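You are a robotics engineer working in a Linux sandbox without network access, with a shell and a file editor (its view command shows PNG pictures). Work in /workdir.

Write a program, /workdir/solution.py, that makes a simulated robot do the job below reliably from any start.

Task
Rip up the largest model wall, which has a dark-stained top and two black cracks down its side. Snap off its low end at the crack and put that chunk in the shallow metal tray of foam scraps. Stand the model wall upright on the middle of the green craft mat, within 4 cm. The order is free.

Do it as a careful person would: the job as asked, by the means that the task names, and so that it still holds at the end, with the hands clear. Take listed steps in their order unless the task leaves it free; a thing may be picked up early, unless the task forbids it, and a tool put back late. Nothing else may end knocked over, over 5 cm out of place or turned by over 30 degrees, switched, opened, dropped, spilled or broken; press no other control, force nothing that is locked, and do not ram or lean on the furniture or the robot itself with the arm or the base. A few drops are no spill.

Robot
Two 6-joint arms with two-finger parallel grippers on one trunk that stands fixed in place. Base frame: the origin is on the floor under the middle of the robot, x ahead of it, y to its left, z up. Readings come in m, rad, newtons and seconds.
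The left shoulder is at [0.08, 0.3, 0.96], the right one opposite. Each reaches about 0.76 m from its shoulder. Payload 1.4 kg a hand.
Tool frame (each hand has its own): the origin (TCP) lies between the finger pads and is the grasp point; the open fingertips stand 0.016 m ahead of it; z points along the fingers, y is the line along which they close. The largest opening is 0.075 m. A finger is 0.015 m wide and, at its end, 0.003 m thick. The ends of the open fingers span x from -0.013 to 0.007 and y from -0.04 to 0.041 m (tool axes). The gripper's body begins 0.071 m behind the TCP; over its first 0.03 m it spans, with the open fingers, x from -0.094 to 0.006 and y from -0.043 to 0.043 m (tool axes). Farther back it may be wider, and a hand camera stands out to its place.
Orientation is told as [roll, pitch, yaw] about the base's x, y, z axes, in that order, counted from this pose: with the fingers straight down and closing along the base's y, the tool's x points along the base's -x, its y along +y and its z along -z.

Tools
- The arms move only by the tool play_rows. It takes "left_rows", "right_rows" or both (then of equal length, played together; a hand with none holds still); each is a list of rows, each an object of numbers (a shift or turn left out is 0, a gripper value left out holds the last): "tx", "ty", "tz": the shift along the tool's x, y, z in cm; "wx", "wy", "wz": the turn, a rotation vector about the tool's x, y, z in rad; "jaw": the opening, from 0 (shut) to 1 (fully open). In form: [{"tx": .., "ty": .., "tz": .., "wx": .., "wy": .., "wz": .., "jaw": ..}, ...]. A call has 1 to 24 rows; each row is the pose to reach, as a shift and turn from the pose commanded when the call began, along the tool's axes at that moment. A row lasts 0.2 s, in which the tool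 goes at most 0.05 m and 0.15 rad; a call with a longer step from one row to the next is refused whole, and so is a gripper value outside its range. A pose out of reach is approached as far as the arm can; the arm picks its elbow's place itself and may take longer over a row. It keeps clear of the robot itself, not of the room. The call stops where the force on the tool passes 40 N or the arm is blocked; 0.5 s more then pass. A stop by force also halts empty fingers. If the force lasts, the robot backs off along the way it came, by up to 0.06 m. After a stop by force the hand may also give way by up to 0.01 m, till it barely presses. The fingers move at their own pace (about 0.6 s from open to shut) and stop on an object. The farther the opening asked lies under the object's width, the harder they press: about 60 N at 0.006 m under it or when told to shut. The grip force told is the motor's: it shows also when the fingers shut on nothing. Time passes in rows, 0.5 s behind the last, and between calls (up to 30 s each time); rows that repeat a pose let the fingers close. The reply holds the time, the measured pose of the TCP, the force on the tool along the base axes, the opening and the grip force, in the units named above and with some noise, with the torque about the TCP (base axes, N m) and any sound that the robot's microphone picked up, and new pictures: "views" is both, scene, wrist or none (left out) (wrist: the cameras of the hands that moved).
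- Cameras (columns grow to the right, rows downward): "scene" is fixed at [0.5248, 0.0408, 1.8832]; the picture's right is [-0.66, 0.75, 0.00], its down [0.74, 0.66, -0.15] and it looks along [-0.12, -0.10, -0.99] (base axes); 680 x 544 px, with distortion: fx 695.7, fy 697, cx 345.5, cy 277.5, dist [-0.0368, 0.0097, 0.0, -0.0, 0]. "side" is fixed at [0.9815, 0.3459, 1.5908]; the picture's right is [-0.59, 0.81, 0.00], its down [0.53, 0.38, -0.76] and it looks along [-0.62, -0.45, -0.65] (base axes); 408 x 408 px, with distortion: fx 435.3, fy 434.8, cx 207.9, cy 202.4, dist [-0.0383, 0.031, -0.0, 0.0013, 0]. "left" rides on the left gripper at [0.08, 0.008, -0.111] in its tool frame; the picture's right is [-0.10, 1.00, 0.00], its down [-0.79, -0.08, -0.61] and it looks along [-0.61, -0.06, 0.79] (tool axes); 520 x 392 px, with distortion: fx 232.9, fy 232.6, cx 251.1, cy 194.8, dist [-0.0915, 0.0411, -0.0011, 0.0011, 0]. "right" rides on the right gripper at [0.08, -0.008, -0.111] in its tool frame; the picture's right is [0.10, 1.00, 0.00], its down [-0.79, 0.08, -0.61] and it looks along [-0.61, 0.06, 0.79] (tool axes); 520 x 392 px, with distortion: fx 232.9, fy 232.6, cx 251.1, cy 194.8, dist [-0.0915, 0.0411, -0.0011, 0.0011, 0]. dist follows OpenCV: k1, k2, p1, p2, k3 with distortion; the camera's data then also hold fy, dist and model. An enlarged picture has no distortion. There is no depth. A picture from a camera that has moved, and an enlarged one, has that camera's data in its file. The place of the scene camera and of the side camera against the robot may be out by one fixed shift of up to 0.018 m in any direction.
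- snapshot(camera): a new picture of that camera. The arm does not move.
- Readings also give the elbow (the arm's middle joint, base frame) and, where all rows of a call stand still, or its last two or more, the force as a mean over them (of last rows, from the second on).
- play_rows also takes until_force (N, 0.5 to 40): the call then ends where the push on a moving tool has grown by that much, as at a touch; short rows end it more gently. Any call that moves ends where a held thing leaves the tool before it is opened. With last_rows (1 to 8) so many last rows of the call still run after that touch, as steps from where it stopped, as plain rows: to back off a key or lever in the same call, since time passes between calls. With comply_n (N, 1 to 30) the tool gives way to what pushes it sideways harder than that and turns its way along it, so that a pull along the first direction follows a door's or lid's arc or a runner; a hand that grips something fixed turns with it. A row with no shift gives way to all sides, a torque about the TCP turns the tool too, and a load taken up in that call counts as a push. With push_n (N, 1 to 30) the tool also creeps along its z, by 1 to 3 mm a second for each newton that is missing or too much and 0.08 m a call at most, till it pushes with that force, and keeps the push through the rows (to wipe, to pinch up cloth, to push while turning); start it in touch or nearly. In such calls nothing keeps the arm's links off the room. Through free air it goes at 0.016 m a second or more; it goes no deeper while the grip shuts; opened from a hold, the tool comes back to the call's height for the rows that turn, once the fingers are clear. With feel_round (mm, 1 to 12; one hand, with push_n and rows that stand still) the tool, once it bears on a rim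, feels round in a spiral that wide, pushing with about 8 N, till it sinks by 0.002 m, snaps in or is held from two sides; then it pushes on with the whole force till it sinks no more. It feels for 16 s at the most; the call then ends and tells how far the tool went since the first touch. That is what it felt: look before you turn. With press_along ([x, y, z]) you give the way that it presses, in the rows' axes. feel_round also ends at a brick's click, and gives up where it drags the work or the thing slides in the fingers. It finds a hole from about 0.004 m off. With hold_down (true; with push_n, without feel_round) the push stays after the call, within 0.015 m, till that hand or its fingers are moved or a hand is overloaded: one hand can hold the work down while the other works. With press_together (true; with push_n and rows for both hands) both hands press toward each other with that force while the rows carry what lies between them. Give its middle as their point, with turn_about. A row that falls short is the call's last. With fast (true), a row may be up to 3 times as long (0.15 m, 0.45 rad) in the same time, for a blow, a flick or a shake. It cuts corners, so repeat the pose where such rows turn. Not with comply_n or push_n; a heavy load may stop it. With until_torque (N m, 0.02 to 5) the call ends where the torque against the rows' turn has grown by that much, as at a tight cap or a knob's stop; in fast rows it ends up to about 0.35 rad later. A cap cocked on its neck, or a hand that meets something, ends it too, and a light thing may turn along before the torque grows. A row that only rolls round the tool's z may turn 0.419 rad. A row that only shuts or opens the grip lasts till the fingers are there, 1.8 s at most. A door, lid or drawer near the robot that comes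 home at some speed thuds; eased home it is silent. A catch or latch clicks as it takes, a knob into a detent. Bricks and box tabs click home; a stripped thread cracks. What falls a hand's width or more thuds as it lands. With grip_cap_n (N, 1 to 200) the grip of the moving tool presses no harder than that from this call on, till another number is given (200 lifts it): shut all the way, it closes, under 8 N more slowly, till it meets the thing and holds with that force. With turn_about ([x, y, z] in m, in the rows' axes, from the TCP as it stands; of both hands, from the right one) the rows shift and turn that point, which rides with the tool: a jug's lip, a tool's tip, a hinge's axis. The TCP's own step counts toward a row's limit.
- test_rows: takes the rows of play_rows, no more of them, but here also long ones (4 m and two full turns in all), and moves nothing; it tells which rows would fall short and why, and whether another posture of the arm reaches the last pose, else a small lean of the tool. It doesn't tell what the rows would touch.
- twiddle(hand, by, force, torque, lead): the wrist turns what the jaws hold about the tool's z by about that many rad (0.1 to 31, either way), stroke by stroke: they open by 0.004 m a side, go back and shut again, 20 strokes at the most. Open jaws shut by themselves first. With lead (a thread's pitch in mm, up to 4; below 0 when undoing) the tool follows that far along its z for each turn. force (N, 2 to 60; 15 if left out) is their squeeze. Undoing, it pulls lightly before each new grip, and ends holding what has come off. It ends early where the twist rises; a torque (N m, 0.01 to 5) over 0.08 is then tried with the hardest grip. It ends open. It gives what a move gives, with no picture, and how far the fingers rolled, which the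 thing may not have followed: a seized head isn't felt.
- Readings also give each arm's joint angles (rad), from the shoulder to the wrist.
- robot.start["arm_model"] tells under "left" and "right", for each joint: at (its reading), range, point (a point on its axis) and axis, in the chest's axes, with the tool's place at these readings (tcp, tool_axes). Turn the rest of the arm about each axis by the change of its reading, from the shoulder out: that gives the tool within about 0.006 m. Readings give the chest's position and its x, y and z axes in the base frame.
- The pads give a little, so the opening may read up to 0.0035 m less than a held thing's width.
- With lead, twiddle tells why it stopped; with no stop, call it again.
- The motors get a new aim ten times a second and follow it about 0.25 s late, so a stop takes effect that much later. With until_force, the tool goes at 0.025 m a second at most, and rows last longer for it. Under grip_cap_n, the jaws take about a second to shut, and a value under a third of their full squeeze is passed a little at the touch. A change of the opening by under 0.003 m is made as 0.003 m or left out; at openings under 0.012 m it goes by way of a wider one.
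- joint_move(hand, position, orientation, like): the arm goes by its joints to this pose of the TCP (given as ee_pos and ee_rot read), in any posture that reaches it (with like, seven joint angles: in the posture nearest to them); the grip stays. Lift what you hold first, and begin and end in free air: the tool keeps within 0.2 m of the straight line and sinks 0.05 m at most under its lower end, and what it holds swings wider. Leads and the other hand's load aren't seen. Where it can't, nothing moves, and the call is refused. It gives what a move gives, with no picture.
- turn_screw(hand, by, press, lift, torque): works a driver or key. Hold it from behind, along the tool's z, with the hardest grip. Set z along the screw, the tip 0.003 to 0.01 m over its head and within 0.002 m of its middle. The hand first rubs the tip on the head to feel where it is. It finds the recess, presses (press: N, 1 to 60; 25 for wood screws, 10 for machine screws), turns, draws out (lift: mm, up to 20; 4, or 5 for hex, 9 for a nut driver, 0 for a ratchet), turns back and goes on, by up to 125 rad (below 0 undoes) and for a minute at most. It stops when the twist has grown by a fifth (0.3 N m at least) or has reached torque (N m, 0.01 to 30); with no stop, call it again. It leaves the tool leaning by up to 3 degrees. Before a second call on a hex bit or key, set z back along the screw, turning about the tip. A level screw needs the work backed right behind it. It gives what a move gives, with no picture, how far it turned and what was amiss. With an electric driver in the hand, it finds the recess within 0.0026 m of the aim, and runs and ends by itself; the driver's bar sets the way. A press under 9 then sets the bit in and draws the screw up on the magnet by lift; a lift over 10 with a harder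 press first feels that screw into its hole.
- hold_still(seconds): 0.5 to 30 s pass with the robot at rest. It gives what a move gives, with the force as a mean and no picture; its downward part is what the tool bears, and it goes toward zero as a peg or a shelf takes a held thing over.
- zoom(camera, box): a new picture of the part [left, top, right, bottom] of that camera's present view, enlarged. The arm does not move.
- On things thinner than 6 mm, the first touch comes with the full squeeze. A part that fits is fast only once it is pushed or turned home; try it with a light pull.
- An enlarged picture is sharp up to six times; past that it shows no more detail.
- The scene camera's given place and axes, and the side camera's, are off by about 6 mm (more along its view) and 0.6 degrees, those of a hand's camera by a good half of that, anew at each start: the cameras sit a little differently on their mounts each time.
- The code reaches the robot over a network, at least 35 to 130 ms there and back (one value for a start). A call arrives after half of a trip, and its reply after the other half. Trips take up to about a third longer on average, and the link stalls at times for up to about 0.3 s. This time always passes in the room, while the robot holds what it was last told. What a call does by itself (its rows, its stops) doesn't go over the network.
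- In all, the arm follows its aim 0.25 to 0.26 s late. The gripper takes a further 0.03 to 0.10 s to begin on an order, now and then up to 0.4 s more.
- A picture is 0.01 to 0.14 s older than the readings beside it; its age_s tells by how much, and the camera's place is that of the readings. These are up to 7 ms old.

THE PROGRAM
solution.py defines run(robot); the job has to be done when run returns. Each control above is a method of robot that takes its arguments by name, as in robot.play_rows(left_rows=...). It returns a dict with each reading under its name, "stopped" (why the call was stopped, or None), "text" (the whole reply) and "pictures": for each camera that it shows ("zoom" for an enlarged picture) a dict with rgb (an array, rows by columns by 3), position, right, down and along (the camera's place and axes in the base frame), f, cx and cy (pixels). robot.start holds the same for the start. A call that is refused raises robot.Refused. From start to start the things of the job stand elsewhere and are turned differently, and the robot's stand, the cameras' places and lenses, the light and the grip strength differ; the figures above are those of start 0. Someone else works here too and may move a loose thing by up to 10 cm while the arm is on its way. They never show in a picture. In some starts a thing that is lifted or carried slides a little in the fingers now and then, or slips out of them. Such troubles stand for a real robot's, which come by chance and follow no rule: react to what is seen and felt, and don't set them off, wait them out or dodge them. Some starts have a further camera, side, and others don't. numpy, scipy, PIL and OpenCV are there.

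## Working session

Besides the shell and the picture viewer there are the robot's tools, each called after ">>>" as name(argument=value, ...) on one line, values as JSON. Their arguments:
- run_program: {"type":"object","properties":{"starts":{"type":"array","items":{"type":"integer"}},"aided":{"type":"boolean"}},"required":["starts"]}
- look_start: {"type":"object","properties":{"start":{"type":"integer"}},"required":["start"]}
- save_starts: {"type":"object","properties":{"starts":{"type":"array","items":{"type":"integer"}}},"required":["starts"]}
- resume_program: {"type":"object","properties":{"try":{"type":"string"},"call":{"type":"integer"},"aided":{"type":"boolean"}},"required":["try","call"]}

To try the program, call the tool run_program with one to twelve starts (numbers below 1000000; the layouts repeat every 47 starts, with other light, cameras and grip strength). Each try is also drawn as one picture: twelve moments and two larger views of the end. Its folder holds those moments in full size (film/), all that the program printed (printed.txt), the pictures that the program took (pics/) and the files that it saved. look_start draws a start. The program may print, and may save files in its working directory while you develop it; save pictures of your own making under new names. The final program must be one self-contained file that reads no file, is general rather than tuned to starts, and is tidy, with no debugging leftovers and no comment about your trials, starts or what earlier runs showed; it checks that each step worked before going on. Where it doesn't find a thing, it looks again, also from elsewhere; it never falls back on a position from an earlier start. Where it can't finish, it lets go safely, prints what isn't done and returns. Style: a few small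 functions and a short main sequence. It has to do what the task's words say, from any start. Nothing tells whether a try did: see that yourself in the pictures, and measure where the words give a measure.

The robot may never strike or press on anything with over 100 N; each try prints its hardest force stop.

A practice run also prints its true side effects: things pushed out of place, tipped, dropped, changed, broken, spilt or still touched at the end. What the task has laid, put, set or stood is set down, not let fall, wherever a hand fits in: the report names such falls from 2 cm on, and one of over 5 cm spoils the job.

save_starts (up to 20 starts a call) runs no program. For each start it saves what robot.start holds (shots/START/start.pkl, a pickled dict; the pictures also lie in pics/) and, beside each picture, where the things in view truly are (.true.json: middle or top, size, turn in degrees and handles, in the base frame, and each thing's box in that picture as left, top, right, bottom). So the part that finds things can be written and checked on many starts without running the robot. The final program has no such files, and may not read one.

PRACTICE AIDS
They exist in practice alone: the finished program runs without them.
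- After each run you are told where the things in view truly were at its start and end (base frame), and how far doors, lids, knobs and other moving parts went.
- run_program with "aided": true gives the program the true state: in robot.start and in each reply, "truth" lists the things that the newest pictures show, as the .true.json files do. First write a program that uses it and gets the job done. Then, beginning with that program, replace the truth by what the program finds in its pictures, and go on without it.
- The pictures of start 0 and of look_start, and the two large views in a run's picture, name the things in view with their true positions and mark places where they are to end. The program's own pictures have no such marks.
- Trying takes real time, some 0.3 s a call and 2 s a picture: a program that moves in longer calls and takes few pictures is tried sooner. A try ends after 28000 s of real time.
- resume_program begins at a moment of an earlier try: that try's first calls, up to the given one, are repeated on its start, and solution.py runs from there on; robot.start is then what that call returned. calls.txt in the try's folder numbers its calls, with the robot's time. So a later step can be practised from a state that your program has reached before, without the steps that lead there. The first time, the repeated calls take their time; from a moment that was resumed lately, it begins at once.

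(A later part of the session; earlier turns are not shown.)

```bash
cd /workdir && ls && ls dev && wc -l dev/*.py dev/model.txt && cat dev/head.py && cat dev/body.py
```

```text
dev
pics
runs
shots
solution.py
start0
a.png
arm.py
b.png
body.py
body_v1.py
body_v2.py
build.sh
c.png
d.png
e.png
exp1.py
exp2.py
exp3.py
exp4.py
exp5.py
exp6.py
exp7.py
exp8.py
exp9.py
expbase.py
f.png
finger.py
head.py
job1.py
job2.py
job3.py
kin.py
mkmodel.py
model.txt
reach.py
reach2.py
reg.pkl
sfm.pkl
sfm.py
sheet.py
sheet0.png
sheet1.png
sheet2.png
sheet3.png
sheet4.png
sheet5.png
sheet6.png
sheet7.png
show.py
sides.py
skin.pkl
skin.py
summ.py
t_mat.py
t_off.py
t_patch.py
t_plan.py
t_planmove.py
t_rect.py
t_rim.py
t_tips.py
t_tips2.py
t_wait.py
t_wall.py
tmp.png
tour.py
truth.py
views.py
vision.py
    31 dev/arm.py
   378 dev/body.py
   327 dev/body_v1.py
   370 dev/body_v2.py
    51 dev/exp1.py
    32 dev/exp2.py
    48 dev/exp3.py
    32 dev/exp4.py
     1 dev/exp5.py
    44 dev/exp6.py
    55 dev/exp7.py
    47 dev/exp8.py
   703 dev/exp9.py
    79 dev/expbase.py
    10 dev/finger.py
    16 dev/head.py
   128 dev/job1.py
   234 dev/job2.py
   290 dev/job3.py
    37 dev/kin.py
    42 dev/mkmodel.py
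    16 dev/reach.py
    27 dev/reach2.py
    85 dev/sfm.py
    17 dev/sheet.py
    12 dev/show.py
    22 dev/sides.py
    50 dev/skin.py
    16 dev/summ.py
    14 dev/t_mat.py
    18 dev/t_off.py
    19 dev/t_patch.py
    24 dev/t_plan.py
    42 dev/t_planmove.py
    11 dev/t_rect.py
    24 dev/t_rim.py
    39 dev/t_tips.py
    20 dev/t_tips2.py
     9 dev/t_wait.py
    20 dev/t_wall.py
    25 dev/tour.py
     7 dev/truth.py
    19 dev/views.py
   117 dev/vision.py
    28 dev/model.txt
  3636 total
"""Snap the low end off the model wall, put it in the scrap tray, stand the wall on the mat's middle."""
import contextlib
import itertools

import cv2
import numpy as np
from scipy.ndimage import gaussian_filter, map_coordinates
from scipy.optimize import least_squares
from scipy.spatial.transform import Rotation

MAT_Z, MAT_SIZE = 0.863, (0.60, 0.45)
TRAY_FLOOR, TRAY_RIM, TRAY_SIZE = 0.864, 0.881, (0.12, 0.085)

# The wall's frame: origin under its middle, x towards the high end, z up. PROFILE (mm) runs from
# the foot of the low end over the top; STAINS and RELIEF (mm + 4) chart that strip.
PROFILE = np.array([(-71, 0), (-68, 16), (-62, 30), (-41, 44), (-22, 52), (16, 58), (46, 53), (58, 46)])
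# Outline of a fingertip (tool frame, mm, y counted from the pad): from, to, way into the finger.
FINGERTIP = [((6, 0, 15.5), (-2, 0, 16), (0, 1, 0)), ((-3, -0.2, 15), (-25, 0.6, -6), (0, 1, 0)),
             ((7, 3.5, 14), (7, 6, 0), (0, -1, 0)), ((7.4, 0.8, 16.4), (7.4, 1.8, 16.4), (-0.7, 0, -0.7))]
FINGERS_DOWN = np.diag([-1.0, 1.0, -1.0])
UP = np.array([0.0, 0.0, 1.0])
deg = np.radians


class Mishap(Exception):
    """A step did not go as it should."""


def check(condition, trouble):
    if not condition:
        raise Mishap(trouble)


# ---------------------------------------------------------------- geometry

def rot(vector):
    return cv2.Rodrigues(np.array(vector, float))[0]


def rotvec(R):
    return Rotation.from_matrix(R).as_rotvec()


def frame(R, p):
    T = np.eye(4)
    T[:3, :3], T[:3, 3] = R, p
    return T


def moved(T, shift):
    return frame(T[:3, :3], T[:3, 3] + shift)


def turned(T, vector, about):
    return frame(rot(vector), about - rot(vector) @ about) @ T


def carry(T, points):
    return np.asarray(points) @ T[:3, :3].T + T[:3, 3]


def unit(v):
    return v / np.linalg.norm(v, axis=-1, keepdims=True)


def gap(A, B):
    return np.linalg.norm(A[:3, 3] - B[:3, 3])


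def yaw_of(T):
    return np.arctan2(T[1, 0], T[0, 0]) % (2 * np.pi)


def apart(a, b):
    return abs((a - b + np.pi) % (2 * np.pi) - np.pi)


def standing(place, yaw):
    return frame(rot(yaw * UP), [place[0], place[1], MAT_Z])


def tool_pose(point, camera_side, tilt, lean=0.0):
    """Hand with its camera towards the heading camera_side, tilted back over that camera."""
    return frame(rot((camera_side - np.pi) * UP) @ rot([lean, 0, 0]) @ rot([0, -tilt, 0]) @ FINGERS_DOWN, point)


def over(hand, height):
    """The pose from which the hand comes down that height, slantwise in the plane of its fingers."""
    across, along = hand[:3, 1], hand[:3, 2]
    way = unit(UP - across * across[2]) - along
    return moved(hand, height * way / way[2])


def waypoints(A, B, step, turn):
    """Poses from A to B; the hand swings round with its camera on the robot's side."""
    shift, swing = B[:3, 3] - A[:3, 3], (yaw_of(B) - yaw_of(A)) * UP
    tip = rotvec(rot(-swing) @ B[:3, :3] @ A[:3, :3].T)
    n = int(max(np.linalg.norm(shift) / step, (np.linalg.norm(swing) + np.linalg.norm(tip)) / turn)) + 1
    return [frame(rot(swing * t) @ rot(tip * t) @ A[:3, :3], A[:3, 3] + shift * t) for t in np.arange(1, n + 1) / n]


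# ---------------------------------------------------------------- vision

def best(scored):
    return max(scored, key=lambda item: item[0])


def blur(image, sigma):
    return cv2.GaussianBlur(image, (0, 0), sigma, borderType=cv2.BORDER_REFLECT)


def pixel(pic, points):
    d = (points - pic["position"]) @ np.c_[pic["right"], pic["down"], pic["along"]]
    p = d[..., :2] / np.maximum(d[..., 2:], 1e-3)
    k1, k2 = pic.get("dist", (0, 0))[:2]
    r2 = np.minimum((p ** 2).sum(-1, keepdims=True), 2)
    return p * (1 + k1 * r2 + k2 * r2 ** 2) * [pic["f"], pic.get("fy", pic["f"])] + [pic["cx"], pic["cy"]]


def sample(image, pic, points):
    """Image values at a grid of points in space; NaN outside the picture."""
    return cv2.remap(image, pixel(pic, points).astype(np.float32), None, cv2.INTER_LINEAR,
                     borderValue=(np.nan,) * 4)


def shades(pic, near, grain):
    """Log brightness, smoothed to a grain given in metres at the point near."""
    grey = cv2.cvtColor(pic["rgb"], cv2.COLOR_RGB2GRAY).astype(np.float32)
    return blur(np.log(grey + 12), max(0.3, pic["f"] * grain / np.linalg.norm(near - pic["position"])))


def chart(text, scale):
    return np.array([[scale.index(c) for c in line[1:-1]] for line in text.strip().splitlines()], float)


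def wall_skin():
    """Points, normals and brightness of the wall's top and low end."""
    shade, relief = -chart(STAINS, " .:-=+*%#@"), chart(RELIEF, "0123456789") - 4
    rows, cols = shade.shape
    run = np.r_[0, np.cumsum(np.linalg.norm(np.diff(PROFILE, axis=0), axis=1))]
    x, z = (np.interp(np.linspace(1, run[-1], cols), run, c) for c in PROFILE.T)
    dx, dz = (gaussian_filter(np.gradient(c), 2) for c in (x, z))
    normal = np.stack([-dz, 0 * x, dx], -1) / np.hypot(dx, dz)[:, None]
    at = np.meshgrid(*(np.linspace(0, a - 1, b) for a, b in zip(relief.shape, shade.shape)), indexing="ij")
    points = np.stack(np.broadcast_arrays(x, np.linspace(-17, 17, rows)[:, None], z), -1)
    return (points + map_coordinates(relief, at, order=1)[..., None] * normal) / 1000, normal, shade


def facing(pic, T, skin):
    """How squarely the camera sees each point of the skin."""
    points, normal, _ = skin
    return np.clip((unit(pic["position"] - carry(T, points)) * (normal @ T[:3, :3].T)).sum(-1) - 0.15, 0, 0.6)


def search(pic, poses, reach, skin, cell=0.0025, half=40):
    """Slide the skin over the picture in each of the poses; gives the shifted poses, best first."""
    points, _, shade = skin
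    middle, eye, side = points.mean((0, 1)), pic["position"], 2 * half + 1
    centre = carry(poses[0], middle)
    ray = unit(centre - eye)
    across = unit(np.cross(pic["down"], ray))
    axes = np.array([across, np.cross(ray, across)])
    n = int(reach / cell) + half
    plane = centre + np.stack(np.meshgrid(*[np.arange(-n, n + 1) * cell] * 2), -1) @ axes
    image = sample(shades(pic, centre, 0.4 * cell), pic, plane)
    seen, image = np.isfinite(image).astype(np.float32), np.nan_to_num(image)
    image = (image - blur(image, 3.5) / (blur(seen, 3.5) + 1e-6)) * seen
    found = []
    for T in poses:
        T = moved(T, centre - carry(T, middle))
        rays, weight = carry(T, points) - eye, facing(pic, T, skin)
        flat = rays / (rays @ ray)[..., None] @ axes.T * np.linalg.norm(centre - eye) / cell
        cells = (np.clip(np.round(flat).astype(int) + half, 0, side - 1) @ [1, side]).ravel()
        mask, pattern = (np.bincount(cells, v.ravel(), side ** 2).reshape(side, side).astype(np.float32)
                         for v in (weight, weight * shade))
        pattern, mask = pattern / (mask + 1e-6), np.minimum(mask, 0.5)
        pattern -= blur(pattern * mask, 3.5) / (blur(mask, 3.5) + 1e-6)
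        energy = (cv2.filter2D(image ** 2, -1, mask) + 0.002 * mask.sum()) * (pattern ** 2 * mask).sum()
        score = (cv2.filter2D(image, -1, pattern * mask) / np.sqrt(energy + 1e-9))[half:-half, half:-half]
        i, j = np.unravel_index(score.argmax(), score.shape)
        way = plane[i + half, j + half] - eye
        found.append((score[i, j], moved(T, eye + way * (centre[2] - eye[2]) / way[2] - centre)))
    return [T for _, T in sorted(found, key=lambda f: -f[0])]


def fit(pic, T, spread, skin):
    """Refine a pose that may be off by spread (three shifts, three turns); gives likeness and pose."""
    points, _, shade = skin
    centre = carry(T, points.mean((0, 1)))
    image, spread, p = shades(pic, centre, 0.0007), np.array(spread), np.zeros(6)

    def pose(p):
        return moved(turned(T, p[3:] * spread[3:], centre), p[:3] * spread[:3])

    def detail(values):
        sharp, broad = (blur(values * weight, s) / (blur(weight, s) + 1e-6) for s in (fine, 4.5))
        d = ((sharp - broad) * np.sqrt(weight)).ravel()
        return d / (np.linalg.norm(d) + 1e-9)

    def misfit(p):
        u, v = pixel(pic, carry(pose(p), points)).transpose(2, 0, 1)
        values = map_coordinates(image, [v, u], order=1, mode="nearest", output=float)
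        return np.r_[detail(values) - model, 0.03 * p]

    for fine in (1.8, 0.6):
        weight = facing(pic, pose(p), skin) * np.isfinite(sample(image, pic, carry(pose(p), points)))
        model = detail(shade)
        p = least_squares(misfit, p, max_nfev=15, ftol=1e-4).x
    return (1 - 0.5 * (misfit(p)[:-6] ** 2).sum()) * min(1, weight.sum() / 100), pose(p)


def plan_view(pic, centre, half, cell):
    """The picture as seen from straight above, on the centre's level: grid points and log colours."""
    steps = np.arange(-half, half, cell)
    grid = np.stack(np.broadcast_arrays(centre[0] + steps[None, :], centre[1] + steps[:, None], centre[2]), -1)
    grain = 0.4 * pic["f"] * cell / np.linalg.norm(pic["position"] - grid.mean((0, 1)))
    return grid, sample(blur(np.log(pic["rgb"].astype(np.float32) + 10), grain), pic, grid)


def rectangle(size, corner, cell, yaw):
    """Signed distance, in cells, from a rounded rectangle; negative inside."""
    n = int(np.hypot(*size) / 2 / cell) + 6
    xy = np.stack(np.meshgrid(*[np.arange(-n, n + 1) * cell] * 2), -1)
    q = np.abs(xy @ rot(yaw * UP)[:2, :2]) - (np.array(size) / 2 - corner)
    return (np.linalg.norm(np.maximum(q, 0), axis=-1) + np.minimum(q.max(-1), 0) - corner) / cell


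def correlate(image, kernel):
    return cv2.filter2D(np.nan_to_num(image), -1, kernel, borderType=cv2.BORDER_CONSTANT)


def best_place(grid, score_at, yaws):
    """The score and pose where score_at(yaw) peaks."""
    scores = ((score_at(yaw), yaw) for yaw in yaws)
    return best((score.max(), frame(rot(yaw * UP), grid.reshape(-1, 3)[score.argmax()])) for score, yaw in scores)


def see_mat(pic, cell=0.005):
    """The mat is the rectangle of its size that covers the most green and the least else."""
    grid, view = plan_view(pic, (0.6, -0.15, MAT_Z), 0.6, cell)
    green = view @ np.float32([-0.62, 1, -0.38])
    low, high = np.nanpercentile(green, [25, 85])
    vote = np.clip((green - (low + high) / 2) / (0.25 * (high - low)), -1, 1) * cell ** 2 / np.prod(MAT_SIZE)
    return best_place(grid, lambda yaw: correlate(vote, np.clip(0.5 - rectangle(MAT_SIZE, 0, cell, yaw), 0, 1)),
                      deg(np.arange(0, 180, 1.5)))


def see_tray(pic, near, reach, yaws, cell=0.002):
    """The tray is a rounded rectangle with a bright rim, bluer within than without."""
    grid, view = plan_view(pic, near, reach + 0.08, cell)
    ridge = np.tanh((view[..., 2] - blur(view[..., 2], 2)) / 0.12)
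    slopes = np.array(np.gradient(blur(view @ np.float32([-0.8, 0, 1]), 1.5))) / 0.027
    slopes /= np.maximum(1, np.hypot(*slopes))

    def score_at(yaw):
        distance = rectangle(TRAY_SIZE, 0.011, cell, yaw)
        rim, edge = (np.maximum(0, 1 - np.abs(distance + inset)) for inset in (0.75, 0))
        outline = sum(correlate(s, n * edge) for s, n in zip(slopes, np.gradient(-distance)))
        return (correlate(ridge, rim) / rim.sum() + outline / edge.sum()) / 2

    return best_place(grid, score_at, yaws)


def camera_shift(pics, hand, opening):
    """How far the fingertips appear from where they are read, in the tool frame."""
    t, points, inward = np.linspace(0, 1, 16)[:, None], [], []
    for side in (-1, 1):
        for a, b, n in np.array(FINGERTIP) / 1000 * [1, side, 1]:
            points.append(a + t * (b - a) + [0, side * opening / 2, 0])
            inward.append(0 * t + n)
    points, inward, shift = np.vstack(points), np.vstack(inward), np.zeros(3)
    image = np.mean([shades(pic, pic["position"] + 0.15 * pic["along"], 0.0003) for pic in pics], 0)
    for step, n, span in ((0.001, 14, 1.0), (0.00025, 6, 0.5)):
        tries = shift + np.stack(np.meshgrid(*[np.arange(-n, n + 1) * step] * 3), -1).reshape(-1, 1, 3)
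        outer, inner = (sample(image, pics[-1], carry(hand, points + tries + k * inward)) for k in (-span, span))
        contrast = np.tanh(3 * np.nan_to_num(outer - inner)).mean(-1)
        shift = tries[contrast.argmax(), 0]
    return contrast.max(), shift


# ---------------------------------------------------------------- arms

class Arm:
    """One arm: its kinematics, the pose last commanded (aim) and the latest readings."""

    def __init__(self, robot, side, readings):
        self.robot, self.side, self.readings = robot, side, readings
        model, joints = readings["arm_model"][side], [0, 1, 3, 4, 5, 6]
        chest = frame(np.array(readings["chest axes"]).T, readings["chest position"])
        self.rest = np.array(model["at"])[joints]
        self.low, self.high = np.array(model["range"])[joints].T
        self.points = carry(chest, np.array(model["point"])[joints])
        self.axes = unit(np.array(model["axis"])[joints] @ chest[:3, :3].T)
        self.tool = chest @ frame(Rotation.from_matrix(np.array(model["tool_axes"]).T).as_matrix(), model["tcp"])
        self.aim = self.pose
        self.finger_views, self.eye_shift = [readings["pictures"][side]], np.zeros(3)
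        self.offset = np.zeros(3)  # from where the fixed camera sees a thing to where this arm finds it

    @property
    def pose(self):
        turn = Rotation.from_euler("xyz", self.readings[self.side + "_ee_rot"]).as_matrix()
        return frame(turn @ FINGERS_DOWN, self.readings[self.side + "_ee_pos"])

    @property
    def opening(self):
        return self.readings[self.side + "_gripper_width"]

    def slack(self, goal):
        """The least room (rad) that any joint has left at the goal; negative if out of reach."""
        q = self.rest
        for _ in range(30):
            T, points, axes = np.eye(4), [], []
            for axis, point, angle in zip(self.axes, self.points, q - self.rest):
                points.append(carry(T, point))
                axes.append(T[:3, :3] @ axis)
                T = T @ turned(np.eye(4), axis * angle, point)
            T = T @ self.tool
            miss = np.r_[goal[:3, 3] - T[:3, 3], 0.2 * cv2.Rodrigues(goal[:3, :3] @ T[:3, :3].T)[0].ravel()]
            if np.linalg.norm(miss) < 0.001:
                return np.min(np.minimum(q - self.low, self.high - q) - [0, 0, 0.3, 0, 0, 0])
            J = np.c_[np.cross(axes, T[:3, 3] - points), 0.2 * np.array(axes)].T
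            step = J.T @ np.linalg.solve(J @ J.T + 1e-4 * np.eye(6), miss)
            q = np.clip(q + step * min(1, 0.5 / np.abs(step).max()), self.low, self.high)
        return -1.0

    def above(self, goal, height):
        """A pose over the goal, leaned towards the shoulder as far as the arm needs to reach it."""
        hand = over(goal, height)
        axis = unit(np.cross(UP, self.points[0] - hand[:3, 3]))
        leaned = [turned(hand, angle * axis, hand[:3, 3]) for angle in deg([0, 5, 10, 15, 20])]
        return next((T for T in leaned if self.slack(T) > 0.08), leaned[-1])

    def play(self, path, jaw=None, **options):
        for i in range(0, len(path), 24):
            shifts = [np.linalg.inv(self.aim) @ T for T in path[i:i + 24]]
            rows = [dict(zip(("tx", "ty", "tz", "wx", "wy", "wz"), np.r_[100 * D[:3, 3], rotvec(D[:3, :3])].tolist()),
                         **({} if jaw is None else {"jaw": jaw})) for D in shifts]
            reply = self.robot.play_rows(**{self.side + "_rows": rows}, **options)
            self.readings.update(reply)
            self.aim = self.aim @ shifts[-1]
            lag = gap(self.aim, self.pose)
            if reply["stopped"] or "out of reach" in reply["text"] or lag > 0.025: print('   !!', self.side, (self.pose[:3, 3] - self.aim[:3, 3]).round(3), self.readings[self.side + '_force'], [l[:200] for l in reply["text"].splitlines() if 'reach' in l or 'stopped' in l])  # DEBUG
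            if reply["stopped"] or "out of reach" in reply["text"]:
                self.aim = self.pose
            check(not reply["stopped"], f"the {self.side} arm was stopped: {reply['stopped']}")
            check(lag < 0.03 or options, f"the {self.side} arm does not get where it is sent")

    def go(self, *goals, step=0.02, turn=0.12, jaw=None):
        path = [self.aim]
        for goal in goals:
            path += waypoints(path[-1], goal, step, turn)
        self.play(path[1:], jaw)

    def settle(self, goal, within):
        """Go to the goal and make up for the joints' friction until the hand is read there."""
        self.go(goal, step=0.012)
        for _ in range(6):
            aim = frame(goal[:3, :3] @ self.pose[:3, :3].T @ self.aim[:3, :3],
                        self.aim[:3, 3] + goal[:3, 3] - self.pose[:3, 3])
            if gap(self.pose, goal) < within or gap(aim, goal) > 0.02:
                return
            self.go(aim, step=0.012)

    def grip(self, jaw):
        self.play([self.aim], jaw)

    def touch_down(self):
        """Sink until what the hand holds rests on something."""
        for _ in range(6):
            before = self.pose
            self.play([self.aim] * 6, push_n=2, press_along=(-UP @ self.aim[:3, :3]).tolist())
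            print('   sink', ((self.pose[:3, 3] - before[:3, 3]) * 1e3).round(1), self.readings[self.side + '_force'])  # DEBUG
            self.aim = moved(self.aim, (self.pose[2, 3] - self.aim[2, 3]) * UP)
            if before[2, 3] - self.pose[2, 3] < 0.004:
                return

    def park(self):
        goal = tool_pose([0.30, 0.36 if self.side == "left" else -0.36, 1.03], np.pi, deg(25))
        if gap(self.aim, goal) > 0.03:
            rise = max(0, 0.99 - self.pose[2, 3])
            self.go(over(self.aim, min(rise, CLEAR)), self.above(self.aim, rise))
            self.go(goal, step=0.04, jaw=1)

    def look(self):
        """A picture from the hand's camera, placed so that it agrees with the fingertips."""
        self.readings.update(self.robot.snapshot(camera=self.side))
        pic = self.readings["pictures"][self.side]
        if len(self.finger_views) < 4 and self.opening > 0.073:
            self.finger_views.append(pic)
            if len(self.finger_views) > 2:
                clarity, shift = camera_shift(self.finger_views, self.pose, self.opening)
                print(f'   cal {self.side} {clarity:.2f}', shift * 1e3)  # DEBUG
                self.eye_shift = shift if clarity > 0.6 else self.eye_shift
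        return dict(pic, position=pic["position"] - self.pose[:3, :3] @ self.eye_shift)
```

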